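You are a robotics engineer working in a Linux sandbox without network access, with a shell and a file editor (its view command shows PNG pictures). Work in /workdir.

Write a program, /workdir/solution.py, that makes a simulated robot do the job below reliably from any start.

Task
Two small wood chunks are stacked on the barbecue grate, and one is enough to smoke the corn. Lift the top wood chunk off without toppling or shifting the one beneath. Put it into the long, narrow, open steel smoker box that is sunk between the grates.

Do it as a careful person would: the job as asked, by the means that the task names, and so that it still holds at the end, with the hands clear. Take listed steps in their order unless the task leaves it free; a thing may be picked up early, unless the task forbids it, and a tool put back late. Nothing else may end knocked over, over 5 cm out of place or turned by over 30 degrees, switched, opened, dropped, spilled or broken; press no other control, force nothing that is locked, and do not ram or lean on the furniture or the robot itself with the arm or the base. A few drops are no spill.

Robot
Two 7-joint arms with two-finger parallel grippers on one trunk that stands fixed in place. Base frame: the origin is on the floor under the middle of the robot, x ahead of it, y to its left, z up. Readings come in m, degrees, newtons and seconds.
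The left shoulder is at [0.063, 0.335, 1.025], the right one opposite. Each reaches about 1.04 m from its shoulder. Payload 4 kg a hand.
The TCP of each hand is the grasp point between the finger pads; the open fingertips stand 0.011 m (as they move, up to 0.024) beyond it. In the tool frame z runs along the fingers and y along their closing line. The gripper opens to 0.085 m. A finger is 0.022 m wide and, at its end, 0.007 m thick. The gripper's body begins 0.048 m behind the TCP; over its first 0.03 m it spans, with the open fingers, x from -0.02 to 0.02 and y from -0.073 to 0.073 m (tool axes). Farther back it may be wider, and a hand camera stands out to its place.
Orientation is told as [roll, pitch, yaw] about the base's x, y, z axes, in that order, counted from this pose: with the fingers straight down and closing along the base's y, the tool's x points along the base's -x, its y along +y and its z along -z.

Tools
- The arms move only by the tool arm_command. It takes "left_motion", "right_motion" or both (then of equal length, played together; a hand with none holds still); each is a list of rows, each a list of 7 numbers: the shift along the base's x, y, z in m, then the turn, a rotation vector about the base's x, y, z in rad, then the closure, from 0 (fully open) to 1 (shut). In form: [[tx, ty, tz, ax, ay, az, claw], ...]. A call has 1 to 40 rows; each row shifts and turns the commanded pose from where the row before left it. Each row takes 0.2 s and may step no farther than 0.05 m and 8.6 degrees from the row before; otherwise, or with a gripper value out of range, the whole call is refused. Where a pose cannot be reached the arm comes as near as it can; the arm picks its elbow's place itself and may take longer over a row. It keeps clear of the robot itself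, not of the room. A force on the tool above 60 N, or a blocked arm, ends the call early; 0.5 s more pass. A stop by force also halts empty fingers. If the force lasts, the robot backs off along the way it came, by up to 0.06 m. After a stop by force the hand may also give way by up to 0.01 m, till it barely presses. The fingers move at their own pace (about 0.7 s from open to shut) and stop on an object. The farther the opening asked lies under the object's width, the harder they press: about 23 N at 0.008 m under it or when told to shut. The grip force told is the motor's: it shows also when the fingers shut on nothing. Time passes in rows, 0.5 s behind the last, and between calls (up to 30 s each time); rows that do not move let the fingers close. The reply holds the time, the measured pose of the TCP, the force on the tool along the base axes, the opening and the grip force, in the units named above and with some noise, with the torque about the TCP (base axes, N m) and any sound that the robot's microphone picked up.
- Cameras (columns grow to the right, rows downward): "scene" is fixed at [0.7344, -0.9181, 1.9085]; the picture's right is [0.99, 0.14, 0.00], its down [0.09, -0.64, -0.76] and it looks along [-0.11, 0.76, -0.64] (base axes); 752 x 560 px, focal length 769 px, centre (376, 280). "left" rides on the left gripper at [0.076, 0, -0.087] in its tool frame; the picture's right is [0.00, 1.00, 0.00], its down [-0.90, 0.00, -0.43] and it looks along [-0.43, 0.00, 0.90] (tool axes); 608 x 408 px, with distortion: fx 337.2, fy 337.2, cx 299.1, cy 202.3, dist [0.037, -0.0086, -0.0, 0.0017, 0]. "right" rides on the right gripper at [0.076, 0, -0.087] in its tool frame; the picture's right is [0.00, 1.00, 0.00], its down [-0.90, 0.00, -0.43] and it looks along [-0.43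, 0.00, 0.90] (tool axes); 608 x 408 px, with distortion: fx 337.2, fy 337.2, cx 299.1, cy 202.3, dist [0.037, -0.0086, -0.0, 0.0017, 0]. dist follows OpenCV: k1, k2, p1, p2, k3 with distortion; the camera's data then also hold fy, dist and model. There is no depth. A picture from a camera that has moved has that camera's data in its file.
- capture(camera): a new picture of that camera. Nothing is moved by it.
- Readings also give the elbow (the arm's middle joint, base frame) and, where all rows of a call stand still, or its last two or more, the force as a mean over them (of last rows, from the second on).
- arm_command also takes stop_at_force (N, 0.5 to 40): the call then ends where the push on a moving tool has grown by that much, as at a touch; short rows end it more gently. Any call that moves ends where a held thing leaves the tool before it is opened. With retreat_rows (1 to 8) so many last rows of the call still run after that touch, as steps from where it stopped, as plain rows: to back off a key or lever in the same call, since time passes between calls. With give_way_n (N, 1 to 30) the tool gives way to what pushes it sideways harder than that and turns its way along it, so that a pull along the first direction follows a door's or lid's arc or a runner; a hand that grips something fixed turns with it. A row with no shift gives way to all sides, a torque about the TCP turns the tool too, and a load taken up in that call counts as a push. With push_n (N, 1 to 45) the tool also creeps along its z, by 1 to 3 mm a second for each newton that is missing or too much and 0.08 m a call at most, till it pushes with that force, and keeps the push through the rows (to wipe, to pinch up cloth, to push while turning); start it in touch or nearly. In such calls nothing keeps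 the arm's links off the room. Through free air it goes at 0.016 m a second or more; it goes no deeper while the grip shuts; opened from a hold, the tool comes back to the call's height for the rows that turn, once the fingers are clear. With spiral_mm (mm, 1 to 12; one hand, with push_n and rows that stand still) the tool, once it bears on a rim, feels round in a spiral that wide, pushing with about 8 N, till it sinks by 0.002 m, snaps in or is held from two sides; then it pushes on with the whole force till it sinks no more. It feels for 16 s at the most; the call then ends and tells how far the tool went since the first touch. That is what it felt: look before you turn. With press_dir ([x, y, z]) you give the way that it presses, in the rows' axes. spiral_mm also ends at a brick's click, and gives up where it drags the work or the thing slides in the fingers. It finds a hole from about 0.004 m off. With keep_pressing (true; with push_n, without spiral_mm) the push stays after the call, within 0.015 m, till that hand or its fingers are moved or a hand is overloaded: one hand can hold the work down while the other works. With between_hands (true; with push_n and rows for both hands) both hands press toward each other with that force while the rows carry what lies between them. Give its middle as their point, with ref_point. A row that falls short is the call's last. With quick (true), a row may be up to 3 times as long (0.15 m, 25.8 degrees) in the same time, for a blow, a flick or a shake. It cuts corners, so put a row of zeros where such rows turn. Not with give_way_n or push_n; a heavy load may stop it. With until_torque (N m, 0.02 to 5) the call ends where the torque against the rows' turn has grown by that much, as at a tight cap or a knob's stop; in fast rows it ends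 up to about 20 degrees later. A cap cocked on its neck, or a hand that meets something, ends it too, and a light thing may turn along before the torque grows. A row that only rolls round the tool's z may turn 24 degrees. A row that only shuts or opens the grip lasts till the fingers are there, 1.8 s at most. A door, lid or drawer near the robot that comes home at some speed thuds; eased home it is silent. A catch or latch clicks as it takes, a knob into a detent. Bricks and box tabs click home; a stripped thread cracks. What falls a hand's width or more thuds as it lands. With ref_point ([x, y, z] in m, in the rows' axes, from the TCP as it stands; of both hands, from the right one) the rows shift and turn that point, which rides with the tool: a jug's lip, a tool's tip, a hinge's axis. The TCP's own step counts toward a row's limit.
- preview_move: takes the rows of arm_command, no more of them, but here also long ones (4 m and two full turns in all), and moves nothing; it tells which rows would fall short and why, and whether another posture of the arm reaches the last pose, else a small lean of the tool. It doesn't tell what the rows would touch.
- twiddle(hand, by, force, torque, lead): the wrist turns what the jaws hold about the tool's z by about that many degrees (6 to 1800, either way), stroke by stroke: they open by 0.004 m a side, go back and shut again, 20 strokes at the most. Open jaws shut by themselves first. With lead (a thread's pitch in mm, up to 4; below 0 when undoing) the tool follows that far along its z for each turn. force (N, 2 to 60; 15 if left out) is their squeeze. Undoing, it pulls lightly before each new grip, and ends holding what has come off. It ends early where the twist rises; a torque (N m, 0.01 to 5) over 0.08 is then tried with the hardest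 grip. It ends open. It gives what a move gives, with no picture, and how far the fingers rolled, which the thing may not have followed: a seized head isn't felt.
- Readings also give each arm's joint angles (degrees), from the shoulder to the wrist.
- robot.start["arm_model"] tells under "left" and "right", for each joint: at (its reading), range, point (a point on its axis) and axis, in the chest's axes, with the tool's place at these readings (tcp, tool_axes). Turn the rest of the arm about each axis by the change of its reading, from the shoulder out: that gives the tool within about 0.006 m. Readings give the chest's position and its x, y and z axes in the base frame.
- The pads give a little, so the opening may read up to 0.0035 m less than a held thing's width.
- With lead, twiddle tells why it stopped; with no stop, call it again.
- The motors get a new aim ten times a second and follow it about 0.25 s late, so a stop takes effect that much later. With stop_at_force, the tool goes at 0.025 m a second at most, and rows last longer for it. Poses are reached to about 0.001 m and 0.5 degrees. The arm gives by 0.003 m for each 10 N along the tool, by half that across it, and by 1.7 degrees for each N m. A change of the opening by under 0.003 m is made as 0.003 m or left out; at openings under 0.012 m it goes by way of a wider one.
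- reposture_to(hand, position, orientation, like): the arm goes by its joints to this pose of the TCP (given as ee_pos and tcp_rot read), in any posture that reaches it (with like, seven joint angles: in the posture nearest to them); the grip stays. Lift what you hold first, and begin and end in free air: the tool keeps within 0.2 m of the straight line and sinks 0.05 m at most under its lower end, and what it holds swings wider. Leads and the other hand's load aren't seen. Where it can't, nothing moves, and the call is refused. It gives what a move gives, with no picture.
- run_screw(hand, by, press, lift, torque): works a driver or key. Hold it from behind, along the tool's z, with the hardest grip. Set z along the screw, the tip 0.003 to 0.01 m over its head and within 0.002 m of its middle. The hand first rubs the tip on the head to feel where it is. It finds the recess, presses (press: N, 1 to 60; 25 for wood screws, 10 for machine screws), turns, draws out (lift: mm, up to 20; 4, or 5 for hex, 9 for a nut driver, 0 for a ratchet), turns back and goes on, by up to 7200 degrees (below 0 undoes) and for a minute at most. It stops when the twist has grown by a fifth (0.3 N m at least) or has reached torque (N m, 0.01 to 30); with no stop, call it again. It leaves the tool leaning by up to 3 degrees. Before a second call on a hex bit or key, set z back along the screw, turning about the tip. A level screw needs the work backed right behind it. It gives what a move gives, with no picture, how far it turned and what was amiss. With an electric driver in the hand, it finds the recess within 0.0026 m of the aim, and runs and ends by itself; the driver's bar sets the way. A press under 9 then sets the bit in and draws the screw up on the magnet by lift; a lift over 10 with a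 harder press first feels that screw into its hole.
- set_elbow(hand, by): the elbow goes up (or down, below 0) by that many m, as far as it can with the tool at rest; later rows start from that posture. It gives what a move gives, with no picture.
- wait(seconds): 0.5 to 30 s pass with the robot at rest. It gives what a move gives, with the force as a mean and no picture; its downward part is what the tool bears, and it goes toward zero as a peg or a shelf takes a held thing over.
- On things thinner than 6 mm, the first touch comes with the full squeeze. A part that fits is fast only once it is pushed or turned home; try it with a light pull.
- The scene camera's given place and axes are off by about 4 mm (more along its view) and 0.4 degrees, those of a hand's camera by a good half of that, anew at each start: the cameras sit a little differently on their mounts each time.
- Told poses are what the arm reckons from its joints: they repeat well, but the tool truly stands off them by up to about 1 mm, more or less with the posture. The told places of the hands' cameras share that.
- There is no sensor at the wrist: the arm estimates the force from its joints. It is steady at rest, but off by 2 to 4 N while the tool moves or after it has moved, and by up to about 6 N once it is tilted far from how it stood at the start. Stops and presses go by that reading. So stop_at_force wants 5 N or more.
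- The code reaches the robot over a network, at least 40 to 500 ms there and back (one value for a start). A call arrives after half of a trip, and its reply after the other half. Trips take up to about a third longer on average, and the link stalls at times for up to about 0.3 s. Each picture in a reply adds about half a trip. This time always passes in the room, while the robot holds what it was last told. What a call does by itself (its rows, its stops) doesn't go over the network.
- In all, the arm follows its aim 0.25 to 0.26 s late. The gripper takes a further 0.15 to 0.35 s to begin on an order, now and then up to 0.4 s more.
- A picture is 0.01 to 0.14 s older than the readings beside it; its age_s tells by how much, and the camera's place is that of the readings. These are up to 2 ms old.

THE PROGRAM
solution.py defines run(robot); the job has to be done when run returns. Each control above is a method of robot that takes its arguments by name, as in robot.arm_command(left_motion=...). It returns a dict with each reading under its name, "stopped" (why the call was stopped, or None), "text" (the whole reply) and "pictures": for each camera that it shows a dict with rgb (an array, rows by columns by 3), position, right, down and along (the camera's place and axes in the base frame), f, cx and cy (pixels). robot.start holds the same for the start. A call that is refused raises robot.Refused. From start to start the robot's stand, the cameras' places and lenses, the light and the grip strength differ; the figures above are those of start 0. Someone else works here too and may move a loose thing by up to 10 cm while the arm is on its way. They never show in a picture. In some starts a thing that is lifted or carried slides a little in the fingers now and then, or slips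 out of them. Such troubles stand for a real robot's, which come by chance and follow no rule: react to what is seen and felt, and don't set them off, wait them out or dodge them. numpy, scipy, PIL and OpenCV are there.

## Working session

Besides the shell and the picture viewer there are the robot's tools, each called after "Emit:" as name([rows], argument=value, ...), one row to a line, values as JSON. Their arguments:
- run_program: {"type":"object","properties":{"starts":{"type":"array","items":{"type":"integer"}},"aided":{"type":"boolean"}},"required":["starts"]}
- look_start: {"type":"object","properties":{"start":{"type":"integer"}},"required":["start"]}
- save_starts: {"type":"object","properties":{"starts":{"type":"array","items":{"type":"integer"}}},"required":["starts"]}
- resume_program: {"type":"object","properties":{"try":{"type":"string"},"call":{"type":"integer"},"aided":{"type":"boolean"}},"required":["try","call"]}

Start 0 reads:
t: 0.0
left_ee_pos: [0.3489, 0.1418, 1.1696]
left_tcp_rot: [0.0, -0.1, 0.0]
left_force: [0.0, 0.0, 0.0]
left_moment: [0.0, 0.0, 0.0]
left_width: 0.0853
left_finger_force: 0.0
left_joint angles: [28.3, 4.5, -5.0, 79.2, 0.4, 96.3, 146.6]
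left_elbow: [0.091, 0.3189, 1.444]
right_ee_pos: [0.3468, -0.1462, 1.1691]
right_tcp_rot: [0.0, 0.0, 0.0]
right_force: [0.0, 0.0, 0.0]
right_moment: [0.0, 0.0, 0.0]
right_width: 0.0853
right_finger_force: 0.0
right_joint angles: [31.5, 3.9, -1.1, 79.9, 0.1, 96.2, 147.4]
right_elbow: [0.0871, -0.3199, 1.445]
chest position: [0.0001, -0.0001, 1.0248]
chest axes: [[1.0, -0.0002, 0.0], [0.0002, 1.0, 0.0], [0.0, 0.0, 1.0]]
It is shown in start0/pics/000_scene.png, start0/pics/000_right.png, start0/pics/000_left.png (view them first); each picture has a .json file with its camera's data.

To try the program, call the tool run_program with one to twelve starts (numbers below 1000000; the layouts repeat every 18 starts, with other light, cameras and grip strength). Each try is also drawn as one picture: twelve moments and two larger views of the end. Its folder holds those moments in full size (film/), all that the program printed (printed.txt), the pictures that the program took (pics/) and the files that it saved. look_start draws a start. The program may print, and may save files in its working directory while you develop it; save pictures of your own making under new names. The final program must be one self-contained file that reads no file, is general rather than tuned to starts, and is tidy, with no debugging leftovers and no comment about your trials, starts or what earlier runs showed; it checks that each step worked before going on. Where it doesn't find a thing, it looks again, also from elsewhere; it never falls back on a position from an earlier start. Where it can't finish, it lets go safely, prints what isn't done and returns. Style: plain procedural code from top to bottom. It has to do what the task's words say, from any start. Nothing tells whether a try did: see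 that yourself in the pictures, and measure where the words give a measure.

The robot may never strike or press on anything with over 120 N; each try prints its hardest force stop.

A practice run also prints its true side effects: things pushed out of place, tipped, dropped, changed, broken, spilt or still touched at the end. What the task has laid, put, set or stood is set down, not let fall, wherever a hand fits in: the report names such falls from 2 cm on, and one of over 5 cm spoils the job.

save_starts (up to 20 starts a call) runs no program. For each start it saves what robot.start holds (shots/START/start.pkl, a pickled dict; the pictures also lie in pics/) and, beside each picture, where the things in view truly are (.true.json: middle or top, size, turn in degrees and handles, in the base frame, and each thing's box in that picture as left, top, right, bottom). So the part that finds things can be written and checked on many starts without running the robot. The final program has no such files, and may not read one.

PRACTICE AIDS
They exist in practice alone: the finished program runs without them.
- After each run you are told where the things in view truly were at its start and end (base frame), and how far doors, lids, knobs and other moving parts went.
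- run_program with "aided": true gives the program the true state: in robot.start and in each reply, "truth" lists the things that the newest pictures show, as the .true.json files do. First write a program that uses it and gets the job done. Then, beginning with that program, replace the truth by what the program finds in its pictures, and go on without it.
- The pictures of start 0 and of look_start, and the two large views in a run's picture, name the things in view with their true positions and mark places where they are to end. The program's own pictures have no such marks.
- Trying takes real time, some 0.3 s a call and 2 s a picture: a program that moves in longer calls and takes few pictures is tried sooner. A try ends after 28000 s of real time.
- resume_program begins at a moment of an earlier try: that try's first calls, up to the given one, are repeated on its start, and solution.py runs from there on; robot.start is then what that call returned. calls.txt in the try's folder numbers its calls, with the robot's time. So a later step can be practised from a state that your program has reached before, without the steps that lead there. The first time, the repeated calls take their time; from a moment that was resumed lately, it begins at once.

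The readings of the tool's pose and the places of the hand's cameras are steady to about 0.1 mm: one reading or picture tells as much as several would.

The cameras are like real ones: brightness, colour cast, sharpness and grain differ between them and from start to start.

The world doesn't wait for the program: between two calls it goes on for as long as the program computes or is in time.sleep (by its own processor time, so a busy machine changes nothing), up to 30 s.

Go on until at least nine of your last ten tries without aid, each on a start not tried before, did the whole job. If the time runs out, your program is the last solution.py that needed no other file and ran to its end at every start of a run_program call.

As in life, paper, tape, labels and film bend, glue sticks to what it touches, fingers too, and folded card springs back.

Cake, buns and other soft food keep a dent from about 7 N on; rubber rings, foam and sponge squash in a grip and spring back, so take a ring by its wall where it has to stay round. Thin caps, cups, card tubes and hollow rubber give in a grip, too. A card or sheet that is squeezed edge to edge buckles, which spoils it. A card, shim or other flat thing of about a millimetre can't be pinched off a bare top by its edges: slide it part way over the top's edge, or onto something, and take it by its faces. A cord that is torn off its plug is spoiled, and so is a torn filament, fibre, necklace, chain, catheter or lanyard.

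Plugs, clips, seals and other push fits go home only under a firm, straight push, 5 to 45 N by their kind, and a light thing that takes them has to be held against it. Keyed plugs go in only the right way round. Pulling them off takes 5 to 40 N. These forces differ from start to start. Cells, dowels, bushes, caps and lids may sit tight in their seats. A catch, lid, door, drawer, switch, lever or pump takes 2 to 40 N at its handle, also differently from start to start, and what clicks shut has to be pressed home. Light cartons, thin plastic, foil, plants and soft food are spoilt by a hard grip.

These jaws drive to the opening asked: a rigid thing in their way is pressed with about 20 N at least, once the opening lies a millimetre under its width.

```bash
cd /workdir; ls -laR . | head -50; cat start0/pics/*.json
```

```text
.:
total 16
drwxr-xr-x  4 agent agent 4096 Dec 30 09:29 .
drwxr-xr-x 22 root  root  4096 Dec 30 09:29 ..
drwxr-xr-x  2 agent agent 4096 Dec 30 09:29 pics
drwxr-xr-x  3 agent agent 4096 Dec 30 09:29 start0

./pics:
total 8
drwxr-xr-x 2 agent agent 4096 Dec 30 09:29 .
drwxr-xr-x 4 agent agent 4096 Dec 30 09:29 ..

./start0:
total 12
drwxr-xr-x 3 agent agent 4096 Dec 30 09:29 .
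drwxr-xr-x 4 agent agent 4096 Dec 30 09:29 ..
drwxr-xr-x 2 agent agent 4096 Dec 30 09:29 pics

./start0/pics:
total 1412
drwxr-xr-x 2 agent agent   4096 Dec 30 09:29 .
drwxr-xr-x 3 agent agent   4096 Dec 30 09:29 ..
-rw-r--r-- 1 agent agent    270 Jan  1  1970 000_left.json
-rw-r--r-- 1 agent agent 382557 Jan  1  1970 000_left.png
-rw-r--r-- 1 agent agent    271 Jan  1  1970 000_right.json
-rw-r--r-- 1 agent agent 318903 Jan  1  1970 000_right.png
-rw-r--r-- 1 agent agent    198 Jan  1  1970 000_scene.json
-rw-r--r-- 1 agent agent 720260 Jan  1  1970 000_scene.png
{"position": [0.2731, 0.1408, 1.2567], "right": [-0.0018, 1.0, -0.001], "down": [0.9026, 0.002, 0.4304], "along": [0.4304, -0.0001, -0.9026], "f": 337.2, "cx": 299.1, "cy": 202.3, "fy": 337.2, "dist": [0.037, -0.0086, -0.0, 0.0017, 0], "model": "radial", "age_s": 0.025}{"position": [0.2715, -0.147, 1.2573], "right": [-0.0003, 1.0, -0.0006], "down": [0.9032, 0.0006, 0.4293], "along": [0.4293, -0.0004, -0.9032], "f": 337.2, "cx": 299.1, "cy": 202.3, "fy": 337.2, "dist": [0.037, -0.0086, -0.0, 0.0017, 0], "model": "radial", "age_s": 0.03}{"position": [0.7344, -0.9181, 1.9085], "right": [0.9904, 0.1382, 0.0], "down": [0.0891, -0.6384, -0.7645], "along": [-0.1057, 0.7572, -0.6446], "f": 769.3, "cx": 376.0, "cy": 280.0, "age_s": 0.038}
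```

View /workdir/start0/pics/000_scene.png

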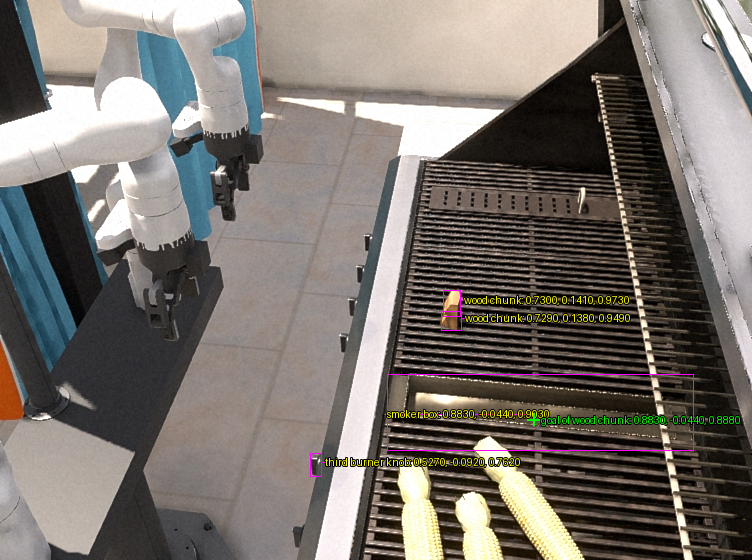

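View /workdir/start0/pics/000_right.png

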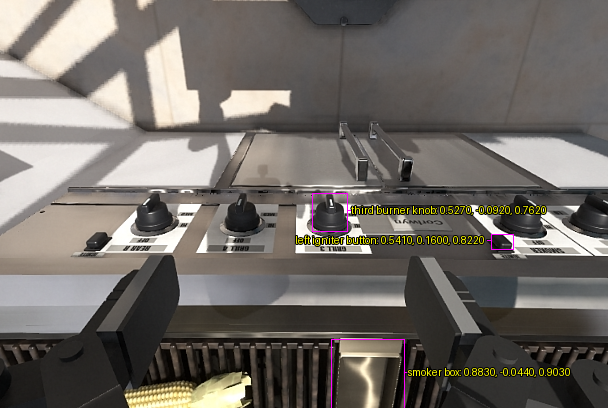

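View /workdir/start0/pics/000_left.png

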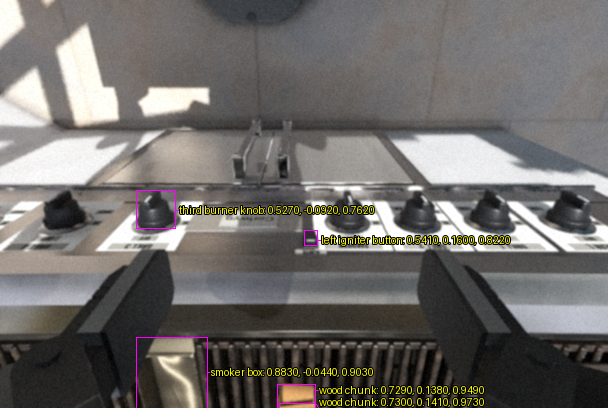

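Emit:
save_starts(starts=[0,1,2,3,4,5,6,7,8,9,10,11,12,13,14,15,16,17])

```text
shots/0: start.pkl, pics/000_scene.true.json, pics/000_right.true.json, pics/000_left.true.json
shots/1: start.pkl, pics/000_scene.true.json, pics/000_right.true.json, pics/000_left.true.json
shots/2: start.pkl, pics/000_scene.true.json, pics/000_right.true.json, pics/000_left.true.json
shots/3: start.pkl, pics/000_scene.true.json, pics/000_right.true.json, pics/000_left.true.json
shots/4: start.pkl, pics/000_scene.true.json, pics/000_right.true.json, pics/000_left.true.json
shots/5: start.pkl, pics/000_scene.true.json, pics/000_right.true.json, pics/000_left.true.json
shots/6: start.pkl, pics/000_scene.true.json, pics/000_right.true.json, pics/000_left.true.json
shots/7: start.pkl, pics/000_scene.true.json, pics/000_right.true.json, pics/000_left.true.json
shots/8: start.pkl, pics/000_scene.true.json, pics/000_right.true.json, pics/000_left.true.json
shots/9: start.pkl, pics/000_scene.true.json, pics/000_right.true.json, pics/000_left.true.json
shots/10: start.pkl, pics/000_scene.true.json, pics/000_right.true.json, pics/000_left.true.json
shots/11: start.pkl, pics/000_scene.true.json, pics/000_right.true.json, pics/000_left.true.json
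shots/12: start.pkl, pics/000_scene.true.json, pics/000_right.true.json, pics/000_left.true.json
shots/13: start.pkl, pics/000_scene.true.json, pics/000_right.true.json, pics/000_left.true.json
shots/14: start.pkl, pics/000_scene.true.json, pics/000_right.true.json, pics/000_left.true.json
shots/15: start.pkl, pics/000_scene.true.json, pics/000_right.true.json, pics/000_left.true.json
shots/16: start.pkl, pics/000_scene.true.json, pics/000_right.true.json, pics/000_left.true.json
shots/17: start.pkl, pics/000_scene.true.json, pics/000_right.true.json, pics/000_left.true.json
```

```bash
cd /workdir; ls shots/0 shots/0/pics; cat shots/0/pics/*.true.json; python3 -c "
import pickle
s=pickle.load(open('shots/0/start.pkl','rb'))
for k,v in s.items():
    if k=='pictures':
        for c,p in v.items(): print(c,{a:(b if a!='rgb' else b.shape) for a,b in p.items()})
    else: print(k,v)
"; nproc; python3 -c "import cv2,scipy,numpy;print(cv2.__version__,scipy.__version__,numpy.__version__)"; pip list 2>/dev/null
```

```text
shots/0:
pics
start.pkl

shots/0/pics:
000_left.json
000_left.png
000_left.true.json
000_right.json
000_right.png
000_right.true.json
000_scene.json
000_scene.png
000_scene.true.json
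{"time_s": 0.0, "things": [{"name": "wood chunk", "centre": [0.73, 0.141, 0.973], "size": [0.048, 0.029, 0.026], "yaw": -91.0, "tilt": 8, "foot_top_z": [0.957, 0.989], "box": [279, 403, 315, 410]}, {"name": "smoker box", "centre": [0.883, -0.044, 0.903], "size": [0.088, 0.492, 0.045], "yaw": -90.0, "tilt": 0, "foot_top_z": [0.881, 0.926], "box": [136, 337, 207, 411]}, {"name": "wood chunk", "centre": [0.729, 0.138, 0.949], "size": [0.054, 0.036, 0.03], "yaw": -90.0, "tilt": 0, "foot_top_z": [0.934, 0.964], "box": [277, 384, 315, 410]}, {"name": "left igniter button", "centre": [0.541, 0.16, 0.822], "moves": "slides", "axis": [1.0, 0.0, 0.0], "now": -0.0, "shut_open": [0.0, 0.005], "box": [304, 230, 317, 245]}, {"name": "third burner knob", "centre": [0.527, -0.092, 0.762], "handles": [[0.513, -0.092, 0.762]], "moves": "turns", "axis": [-1.0, 0.0, 0.0], "pivot": [0.55, -0.092, 0.762], "now": 0.0, "shut_open": [0.0, 180.0], "box": [136, 190, 175, 228]}]}{"time_s": 0.0, "things": [{"name": "wood chunk", "centre": [0.73, 0.141, 0.973], "size": [0.048, 0.029, 0.026], "yaw": -91.0, "tilt": 8, "foot_top_z": [0.957, 0.989]}, {"name": "smoker box", "centre": [0.883, -0.044, 0.903], "size": [0.088, 0.492, 0.045], "yaw": -90.0, "tilt": 0, "foot_top_z": [0.881, 0.926], "box": [331, 339, 404, 411]}, {"name": "wood chunk", "centre": [0.729, 0.138, 0.949], "size": [0.054, 0.036, 0.03], "yaw": -90.0, "tilt": 0, "foot_top_z": [0.934, 0.964]}, {"name": "left igniter button", "centre": [0.541, 0.16, 0.822], "moves": "slides", "axis": [1.0, 0.0, 0.0], "now": -0.0, "shut_open": [0.0, 0.005], "box": [491, 234, 513, 249]}, {"name": "third burner knob", "centre": [0.527, -0.092, 0.762], "handles": [[0.513, -0.092, 0.762]], "moves": "turns", "axis": [-1.0, 0.0, 0.0], "pivot": [0.55, -0.092, 0.762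], "now": 0.0, "shut_open": [0.0, 180.0], "box": [312, 193, 347, 231]}]}{"time_s": 0.0, "things": [{"name": "wood chunk", "centre": [0.73, 0.141, 0.973], "size": [0.048, 0.029, 0.026], "yaw": -91.0, "tilt": 8, "foot_top_z": [0.957, 0.989], "box": [443, 290, 460, 316]}, {"name": "smoker box", "centre": [0.883, -0.044, 0.903], "size": [0.088, 0.492, 0.045], "yaw": -90.0, "tilt": 0, "foot_top_z": [0.881, 0.926], "box": [387, 374, 693, 450]}, {"name": "wood chunk", "centre": [0.729, 0.138, 0.949], "size": [0.054, 0.036, 0.03], "yaw": -90.0, "tilt": 0, "foot_top_z": [0.934, 0.964], "box": [441, 311, 461, 330]}, {"name": "left igniter button", "centre": [0.541, 0.16, 0.822], "moves": "slides", "axis": [1.0, 0.0, 0.0], "now": -0.0, "shut_open": [0.0, 0.005]}, {"name": "third burner knob", "centre": [0.527, -0.092, 0.762], "handles": [[0.513, -0.092, 0.762]], "moves": "turns", "axis": [-1.0, 0.0, 0.0], "pivot": [0.55, -0.092, 0.762], "now": 0.0, "shut_open": [0.0, 180.0], "box": [310, 453, 321, 476]}]}stopped None
text t: 0.0
left_ee_pos: [0.3489, 0.1418, 1.1696]
left_tcp_rot: [0.0, -0.1, 0.0]
left_force: [0.0, 0.0, 0.0]
left_moment: [0.0, 0.0, 0.0]
left_width: 0.0853
left_finger_force: 0.0
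left_joint angles: [28.3, 4.5, -5.0, 79.2, 0.4, 96.3, 146.6]
left_elbow: [0.091, 0.3189, 1.444]
right_ee_pos: [0.3468, -0.1462, 1.1691]
right_tcp_rot: [0.0, 0.0, 0.0]
right_force: [0.0, 0.0, 0.0]
right_moment: [0.0, 0.0, 0.0]
right_width: 0.0853
right_finger_force: 0.0
right_joint angles: [31.5, 3.9, -1.1, 79.9, 0.1, 96.2, 147.4]
right_elbow: [0.0871, -0.3199, 1.445]
chest position: [0.0001, -0.0001, 1.0248]
chest axes: [[1.0, -0.0002, 0.0], [0.0002, 1.0, 0.0], [0.0, 0.0, 1.0]]
t 0.0
left_ee_pos [0.3489, 0.1418, 1.1696]
left_tcp_rot [0.0, -0.1, 0.0]
left_force [0.0, 0.0, 0.0]
left_moment [0.0, 0.0, 0.0]
left_width 0.0853
left_finger_force 0.0
left_joint angles [28.3, 4.5, -5.0, 79.2, 0.4, 96.3, 146.6]
left_elbow [0.091, 0.3189, 1.444]
right_ee_pos [0.3468, -0.1462, 1.1691]
right_tcp_rot [0.0, 0.0, 0.0]
right_force [0.0, 0.0, 0.0]
right_moment [0.0, 0.0, 0.0]
right_width 0.0853
right_finger_force 0.0
right_joint angles [31.5, 3.9, -1.1, 79.9, 0.1, 96.2, 147.4]
right_elbow [0.0871, -0.3199, 1.445]
chest position [0.0001, -0.0001, 1.0248]
chest axes [[1.0, -0.0002, 0.0], [0.0002, 1.0, 0.0], [0.0, 0.0, 1.0]]
scene {'position': array([ 0.7344, -0.9181,  1.9085]), 'right': array([0.9904, 0.1382, 0.    ]), 'down': array([ 0.0891, -0.6384, -0.7645]), 'along': array([-0.1057,  0.7572, -0.6446]), 'f': 769.3, 'cx': 376.0, 'cy': 280.0, 'age_s': 0.038, 'rgb': (560, 752, 3)}
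right {'position': array([ 0.2715, -0.147 ,  1.2573]), 'right': array([-3.e-04,  1.e+00, -6.e-04]), 'down': array([9.032e-01, 6.000e-04, 4.293e-01]), 'along': array([ 4.293e-01, -4.000e-04, -9.032e-01]), 'f': 337.2, 'cx': 299.1, 'cy': 202.3, 'fy': 337.2, 'dist': array([ 0.037 , -0.0086, -0.    ,  0.0017,  0.    ]), 'model': 'radial', 'age_s': 0.03, 'rgb': (408, 608, 3)}
left {'position': array([0.2731, 0.1408, 1.2567]), 'right': array([-0.0018,  1.    , -0.001 ]), 'down': array([0.9026, 0.002 , 0.4304]), 'along': array([ 4.304e-01, -1.000e-04, -9.026e-01]), 'f': 337.2, 'cx': 299.1, 'cy': 202.3, 'fy': 337.2, 'dist': array([ 0.037 , -0.0086, -0.    ,  0.0017,  0.    ]), 'model': 'radial', 'age_s': 0.025, 'rgb': (408, 608, 3)}
arm_model {'left': {'at': [28.35, 4.49, -5.01, 79.16, 0.4, 96.3, 146.64], 'range': [[-175.0, 175.0], [-126.0, 126.0], [-175.0, 175.0], [2.0, 145.0], [-175.0, 175.0], [-117.0, 117.0], [-175.0, 175.0]], 'point': [[0.06, 0.33, -0.1284], [0.0626, 0.3347, 0.0], [0.0801, 0.3325, 0.2097], [0.0911, 0.3194, 0.4195], [0.2607, 0.2003, 0.4427], [0.3486, 0.1424, 0.4544], [0.3487, 0.1421, 0.287]], 'axis': [[0.0, 0.0, -1.0], [0.4748, 0.8801, 0.0], [0.0689, -0.0372, 0.9969], [0.5497, 0.8353, -0.0068], [0.8306, -0.5457, 0.111], [0.5491, 0.8358, 0.0], [0.0011, -0.0007, -1.0]], 'slides': [False, False, False, False, False, False, False], 'tcp': [0.3488, 0.142, 0.1449], 'tool_axes': [[-1.0, -0.001, -0.0011], [-0.001, 1.0, -0.0007], [0.0011, -0.0007, -1.0]]}, 'right': {'at': [31.51, 3.87, -1.06, 79.89, 0.08, 96.24, 147.43], 'range': [[-175.0, 175.0], [-126.0, 126.0], [-175.0, 175.0], [2.0, 145.0], [-175.0, 175.0], [-117.0, 117.0], [-175.0, 175.0]], 'point': [[0.06, -0.33, -0.1284], [0.0628, -0.3346, 0.0], [0.0782, -0.3326, 0.2099], [0.0869, -0.3198, 0.4198], [0.2581, -0.203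, 0.4425], [0.3468, -0.1461, 0.454], [0.3467, -0.146, 0.2865]], 'axis': [[0.0, 0.0, 1.0], [-0.5226, 0.8526, 0.0], [-0.0575, -0.0352, -0.9977], [-0.5382, 0.8428, 0.0012], [-0.8379, -0.5349, -0.1087], [-0.538, 0.8429, -0.0001], [0.0, 0.0001, 1.0]], 'slides': [False, False, False, False, False, False, False], 'tcp': [0.3467, -0.146, 0.1445], 'tool_axes': [[-1.0, 0.0003, 0.0], [0.0003, 1.0, -0.0001], [0.0, -0.0001, -1.0]]}}
2
4.12.0 1.16.1 2.3.5
```

```bash
cd /workdir; python3 -c "
import json,pickle
for s in range(18):
    t=json.load(open(f'shots/{s}/pics/000_scene.true.json'))['things']
    st=pickle.load(open(f'shots/{s}/start.pkl','rb'))
    print(s, 'cam',st['pictures']['scene']['position'],st['pictures']['scene']['along'],st['pictures']['scene']['f'], st['left_ee_pos'],st['right_ee_pos'],st['chest position'])
    for x in t:
        if 'size' in x: print('   ',x['name'],x['centre'],x['size'],x['yaw'],x['tilt'],x['foot_top_z'],x.get('box'))
"
python3 -c "
from PIL import Image
for k in range(3):
    W=Image.new('RGB',(752*3,560*2))
    for i in range(6):
        W.paste(Image.open(f'/workdir/shots/{k*6+i}/pics/000_scene.png'),(752*(i%3),560*(i//3)))
    W.save(f'/tmp/m{k}.png')
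"
```

```text
0 cam [ 0.7344 -0.9181  1.9085] [-0.1057  0.7572 -0.6446] 769.3 [0.3489, 0.1418, 1.1696] [0.3468, -0.1462, 1.1691] [0.0001, -0.0001, 1.0248]
    wood chunk [0.73, 0.141, 0.973] [0.048, 0.029, 0.026] -91.0 8 [0.957, 0.989] [443, 290, 460, 316]
    smoker box [0.883, -0.044, 0.903] [0.088, 0.492, 0.045] -90.0 0 [0.881, 0.926] [387, 374, 693, 450]
    wood chunk [0.729, 0.138, 0.949] [0.054, 0.036, 0.03] -90.0 0 [0.934, 0.964] [441, 311, 461, 330]
1 cam [ 0.3529 -0.5743  1.6617] [ 0.3909  0.6424 -0.6592] 769.3 [0.4222, 0.1828, 1.1426] [0.3297, -0.1807, 1.1961] [-0.0001, -0.0002, 1.025]
    wood chunk [0.68, 0.091, 0.973] [0.048, 0.029, 0.026] -91.0 8 [0.957, 0.989] [305, 289, 337, 328]
    smoker box [0.833, -0.094, 0.903] [0.088, 0.492, 0.045] -90.0 0 [0.881, 0.926] [311, 293, 660, 499]
    wood chunk [0.679, 0.088, 0.949] [0.054, 0.036, 0.03] -90.0 0 [0.934, 0.964] [306, 314, 342, 343]
2 cam [0.8888 0.6414 1.6495] [-0.3079 -0.7105 -0.6327] 769.3 [0.3477, 0.1424, 1.1898] [0.4077, -0.2142, 1.1431] [0.0001, -0.0002, 1.0248]
    wood chunk [0.73, 0.092, 0.973] [0.048, 0.029, 0.026] -91.0 8 [0.957, 0.989] [296, 412, 329, 458]
    smoker box [0.883, -0.093, 0.903] [0.088, 0.492, 0.045] -90.0 0 [0.881, 0.926] [7, 322, 342, 474]
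    wood chunk [0.729, 0.088, 0.949] [0.054, 0.036, 0.03] -90.0 0 [0.934, 0.964] [294, 425, 331, 475]
    corn cob [0.719, -0.393, 0.96] [0.25, 0.051, 0.051] -78.0 0 [0.934, 0.985] [177, 179, 267, 274]
3 cam [ 0.6743 -0.7323  1.5155] [ 0.0278  0.8763 -0.481 ] 596.9 [0.4034, 0.2211, 1.1681] [0.3566, -0.1204, 1.2221] [-0.0001, 0.0, 1.0248]
    wood chunk [0.73, 0.141, 0.973] [0.048, 0.029, 0.026] -91.0 8 [0.957, 0.989] [384, 300, 401, 325]
    smoker box [0.883, -0.044, 0.903] [0.088, 0.492, 0.045] -90.0 0 [0.881, 0.926] [337, 381, 672, 448]
    wood chunk [0.729, 0.138, 0.949] [0.054, 0.036, 0.03] -90.0 0 [0.934, 0.964] [382, 322, 402, 341]
4 cam [ 0.6025 -0.5754  1.766 ] [ 0.0643  0.6589 -0.7495] 661.1 [0.3551, 0.1231, 1.2198] [0.3307, -0.1793, 1.1861] [0.0002, -0.0001, 1.0249]
    wood chunk [0.68, 0.091, 0.973] [0.048, 0.029, 0.026] -91.0 8 [0.957, 0.989] [379, 281, 398, 312]
    smoker box [0.833, -0.094, 0.903] [0.088, 0.492, 0.045] -90.0 0 [0.881, 0.926] [337, 369, 678, 459]
    wood chunk [0.679, 0.088, 0.949] [0.054, 0.036, 0.03] -90.0 0 [0.934, 0.964] [378, 300, 399, 325]
5 cam [ 0.5534 -0.6858  1.652 ] [ 0.2426  0.7437 -0.6229] 769.3 [0.3413, 0.159, 1.1912] [0.4242, -0.1778, 1.1433] [0.0001, 0.0001, 1.0247]
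    wood chunk [0.73, 0.091, 0.973] [0.048, 0.029, 0.026] -91.0 8 [0.957, 0.989] [303, 290, 328, 325]
    smoker box [0.883, -0.094, 0.903] [0.088, 0.492, 0.045] -90.0 0 [0.881, 0.926] [273, 342, 657, 490]
    wood chunk [0.729, 0.088, 0.949] [0.054, 0.036, 0.03] -90.0 0 [0.934, 0.964] [303, 314, 331, 340]
    corn cob [0.719, -0.393, 0.96] [0.25, 0.051, 0.051] -78.0 0 [0.934, 0.985] [349, 530, 406, 560]
6 cam [ 0.8942 -0.5889  1.7234] [-0.3193  0.6474 -0.692 ] 769.3 [0.3276, 0.186, 1.1875] [0.3553, -0.1236, 1.2233] [0.0, -0.0, 1.0248]
    wood chunk [0.73, 0.141, 0.973] [0.048, 0.029, 0.026] -91.0 8 [0.957, 0.989] [490, 296, 521, 331]
    smoker box [0.883, -0.044, 0.903] [0.088, 0.492, 0.045] -90.0 0 [0.881, 0.926] [371, 387, 732, 560]
    wood chunk [0.729, 0.138, 0.949] [0.054, 0.036, 0.03] -90.0 0 [0.934, 0.964] [486, 313, 520, 350]
7 cam [0.7832 0.684  1.5819] [-0.2053 -0.7905 -0.577 ] 769.3 [0.4228, 0.1819, 1.1431] [0.4215, -0.1835, 1.1431] [-0.0, -0.0, 1.0248]
    wood chunk [0.68, 0.091, 0.973] [0.048, 0.029, 0.026] -91.0 8 [0.957, 0.989] [319, 396, 348, 442]
    smoker box [0.833, -0.094, 0.903] [0.088, 0.492, 0.045] -90.0 0 [0.881, 0.926] [0, 317, 379, 442]
    wood chunk [0.679, 0.088, 0.949] [0.054, 0.036, 0.03] -90.0 0 [0.934, 0.964] [317, 408, 350, 461]
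    corn cob [0.669, -0.393, 0.96] [0.25, 0.051, 0.051] -78.0 0 [0.934, 0.985] [246, 171, 322, 266]
8 cam [0.952  0.4831 1.8099] [-0.3638 -0.5214 -0.7719] 769.3 [0.3426, 0.1558, 1.1939] [0.4264, -0.173, 1.143] [-0.0, -0.0, 1.0248]
    wood chunk [0.73, 0.091, 0.973] [0.048, 0.029, 0.026] -91.0 8 [0.957, 0.989] [319, 415, 356, 456]
    smoker box [0.883, -0.094, 0.903] [0.088, 0.492, 0.045] -90.0 0 [0.881, 0.926] [135, 305, 338, 454]
    wood chunk [0.729, 0.088, 0.949] [0.054, 0.036, 0.03] -90.0 0 [0.934, 0.964] [317, 425, 357, 469]
    corn cob [0.719, -0.393, 0.96] [0.25, 0.051, 0.051] -78.0 0 [0.934, 0.985] [122, 163, 239, 263]
9 cam [0.6981 0.7598 1.5872] [-0.0541 -0.822  -0.567 ] 649.4 [0.3282, 0.1835, 1.1947] [0.342, -0.1574, 1.196] [-0.0, -0.0001, 1.0248]
    wood chunk [0.73, 0.141, 0.973] [0.048, 0.029, 0.026] -91.0 8 [0.957, 0.989] [312, 383, 335, 422]
    smoker box [0.883, -0.044, 0.903] [0.088, 0.492, 0.045] -90.0 0 [0.881, 0.926] [62, 320, 384, 387]
    wood chunk [0.729, 0.138, 0.949] [0.054, 0.036, 0.03] -90.0 0 [0.934, 0.964] [312, 404, 339, 436]
10 cam [ 0.7952 -0.6996  1.5582] [-0.2108  0.8094 -0.5481] 769.3 [0.4337, 0.1522, 1.1431] [0.4309, -0.1604, 1.1427] [0.0, 0.0001, 1.0249]
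    wood chunk [0.68, 0.091, 0.973] [0.048, 0.029, 0.026] -91.0 8 [0.957, 0.989] [431, 312, 458, 347]
    smoker box [0.833, -0.094, 0.903] [0.088, 0.492, 0.045] -90.0 0 [0.881, 0.926] [325, 422, 752, 560]
    wood chunk [0.679, 0.088, 0.949] [0.054, 0.036, 0.03] -90.0 0 [0.934, 0.964] [427, 339, 459, 368]
    corn cob [0.669, -0.393, 0.96] [0.25, 0.051, 0.051] -78.0 0 [0.934, 0.985] [313, 546, 355, 560]
11 cam [ 0.7154 -0.7281  1.6172] [-0.023   0.8074 -0.5895] 611.8 [0.3314, 0.1784, 1.205] [0.3428, -0.1549, 1.1879] [0.0, -0.0003, 1.0248]
    wood chunk [0.73, 0.091, 0.973] [0.048, 0.029, 0.026] -91.0 8 [0.957, 0.989] [388, 294, 406, 321]
    smoker box [0.883, -0.094, 0.903] [0.088, 0.492, 0.045] -90.0 0 [0.881, 0.926] [332, 387, 673, 451]
    wood chunk [0.729, 0.088, 0.949] [0.054, 0.036, 0.03] -90.0 0 [0.934, 0.964] [385, 316, 406, 336]
12 cam [0.5983 0.7122 1.5689] [ 0.0408 -0.8367 -0.5462] 741.8 [0.3544, 0.1254, 1.2227] [0.353, -0.1298, 1.2022] [-0.0002, 0.0, 1.0249]
    wood chunk [0.68, 0.091, 0.973] [0.048, 0.029, 0.026] -91.0 8 [0.957, 0.989] [326, 393, 354, 438]
    smoker box [0.833, -0.094, 0.903] [0.088, 0.492, 0.045] -90.0 0 [0.881, 0.926] [63, 319, 420, 368]
    wood chunk [0.679, 0.088, 0.949] [0.054, 0.036, 0.03] -90.0 0 [0.934, 0.964] [325, 418, 357, 453]
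13 cam [ 0.8554 -0.66    1.7005] [-0.2416  0.6985 -0.6736] 769.3 [0.3527, 0.1318, 1.1938] [0.4238, -0.1787, 1.1438] [-0.0001, 0.0, 1.0249]
    wood chunk [0.73, 0.091, 0.973] [0.048, 0.029, 0.026] -91.0 8 [0.957, 0.989] [451, 286, 478, 321]
    smoker box [0.883, -0.094, 0.903] [0.088, 0.492, 0.045] -90.0 0 [0.881, 0.926] [345, 387, 752, 560]
    wood chunk [0.729, 0.088, 0.949] [0.054, 0.036, 0.03] -90.0 0 [0.934, 0.964] [447, 306, 478, 340]
    corn cob [0.719, -0.393, 0.96] [0.25, 0.051, 0.051] -78.0 0 [0.934, 0.985] [320, 514, 366, 560]
14 cam [ 0.4726 -0.5857  1.6417] [ 0.3317  0.6781 -0.6558] 759.2 [0.4264, 0.171, 1.1429] [0.4334, -0.1528, 1.1432] [-0.0001, -0.0, 1.0248]
    wood chunk [0.73, 0.091, 0.973] [0.048, 0.029, 0.026] -91.0 8 [0.957, 0.989] [309, 288, 340, 327]
    smoker box [0.883, -0.094, 0.903] [0.088, 0.492, 0.045] -90.0 0 [0.881, 0.926] [301, 312, 676, 505]
    wood chunk [0.729, 0.088, 0.949] [0.054, 0.036, 0.03] -90.0 0 [0.934, 0.964] [309, 314, 343, 342]
    corn cob [0.719, -0.393, 0.96] [0.25, 0.051, 0.051] -78.0 0 [0.934, 0.985] [417, 539, 468, 560]
15 cam [ 0.4279 -0.5657  1.6884] [ 0.3634  0.6308 -0.6856] 769.3 [0.409, 0.2103, 1.1432] [0.3583, -0.1134, 1.1428] [-0.0001, -0.0001, 1.0247]
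    wood chunk [0.73, 0.091, 0.973] [0.048, 0.029, 0.026] -91.0 8 [0.957, 0.989] [310, 287, 341, 325]
    smoker box [0.883, -0.094, 0.903] [0.088, 0.492, 0.045] -90.0 0 [0.881, 0.926] [313, 293, 663, 496]
    wood chunk [0.729, 0.088, 0.949] [0.054, 0.036, 0.03] -90.0 0 [0.934, 0.964] [310, 311, 345, 340]
16 cam [0.814  0.7011 1.6021] [-0.1985 -0.7859 -0.5856] 769.3 [0.427, 0.1702, 1.1431] [0.4311, -0.1598, 1.1434] [-0.0001, -0.0001, 1.0248]
    wood chunk [0.73, 0.091, 0.973] [0.048, 0.029, 0.026] -91.0 8 [0.957, 0.989] [300, 399, 328, 444]
    smoker box [0.883, -0.094, 0.903] [0.088, 0.492, 0.045] -90.0 0 [0.881, 0.926] [0, 321, 361, 445]
    wood chunk [0.729, 0.088, 0.949] [0.054, 0.036, 0.03] -90.0 0 [0.934, 0.964] [299, 411, 330, 462]
    corn cob [0.719, -0.393, 0.96] [0.25, 0.051, 0.051] -78.0 0 [0.934, 0.985] [233, 176, 307, 270]
17 cam [0.2992 0.4669 1.7062] [ 0.4892 -0.5643 -0.665 ] 769.3 [0.353, 0.1304, 1.1784] [0.3315, -0.178, 1.2183] [-0.0001, -0.0, 1.0247]
    wood chunk [0.73, 0.091, 0.973] [0.048, 0.029, 0.026] -91.0 8 [0.957, 0.989] [289, 404, 332, 452]
    smoker box [0.883, -0.094, 0.903] [0.088, 0.492, 0.045] -90.0 0 [0.881, 0.926] [192, 234, 480, 425]
    wood chunk [0.729, 0.088, 0.949] [0.054, 0.036, 0.03] -90.0 0 [0.934, 0.964] [288, 430, 333, 464]
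```

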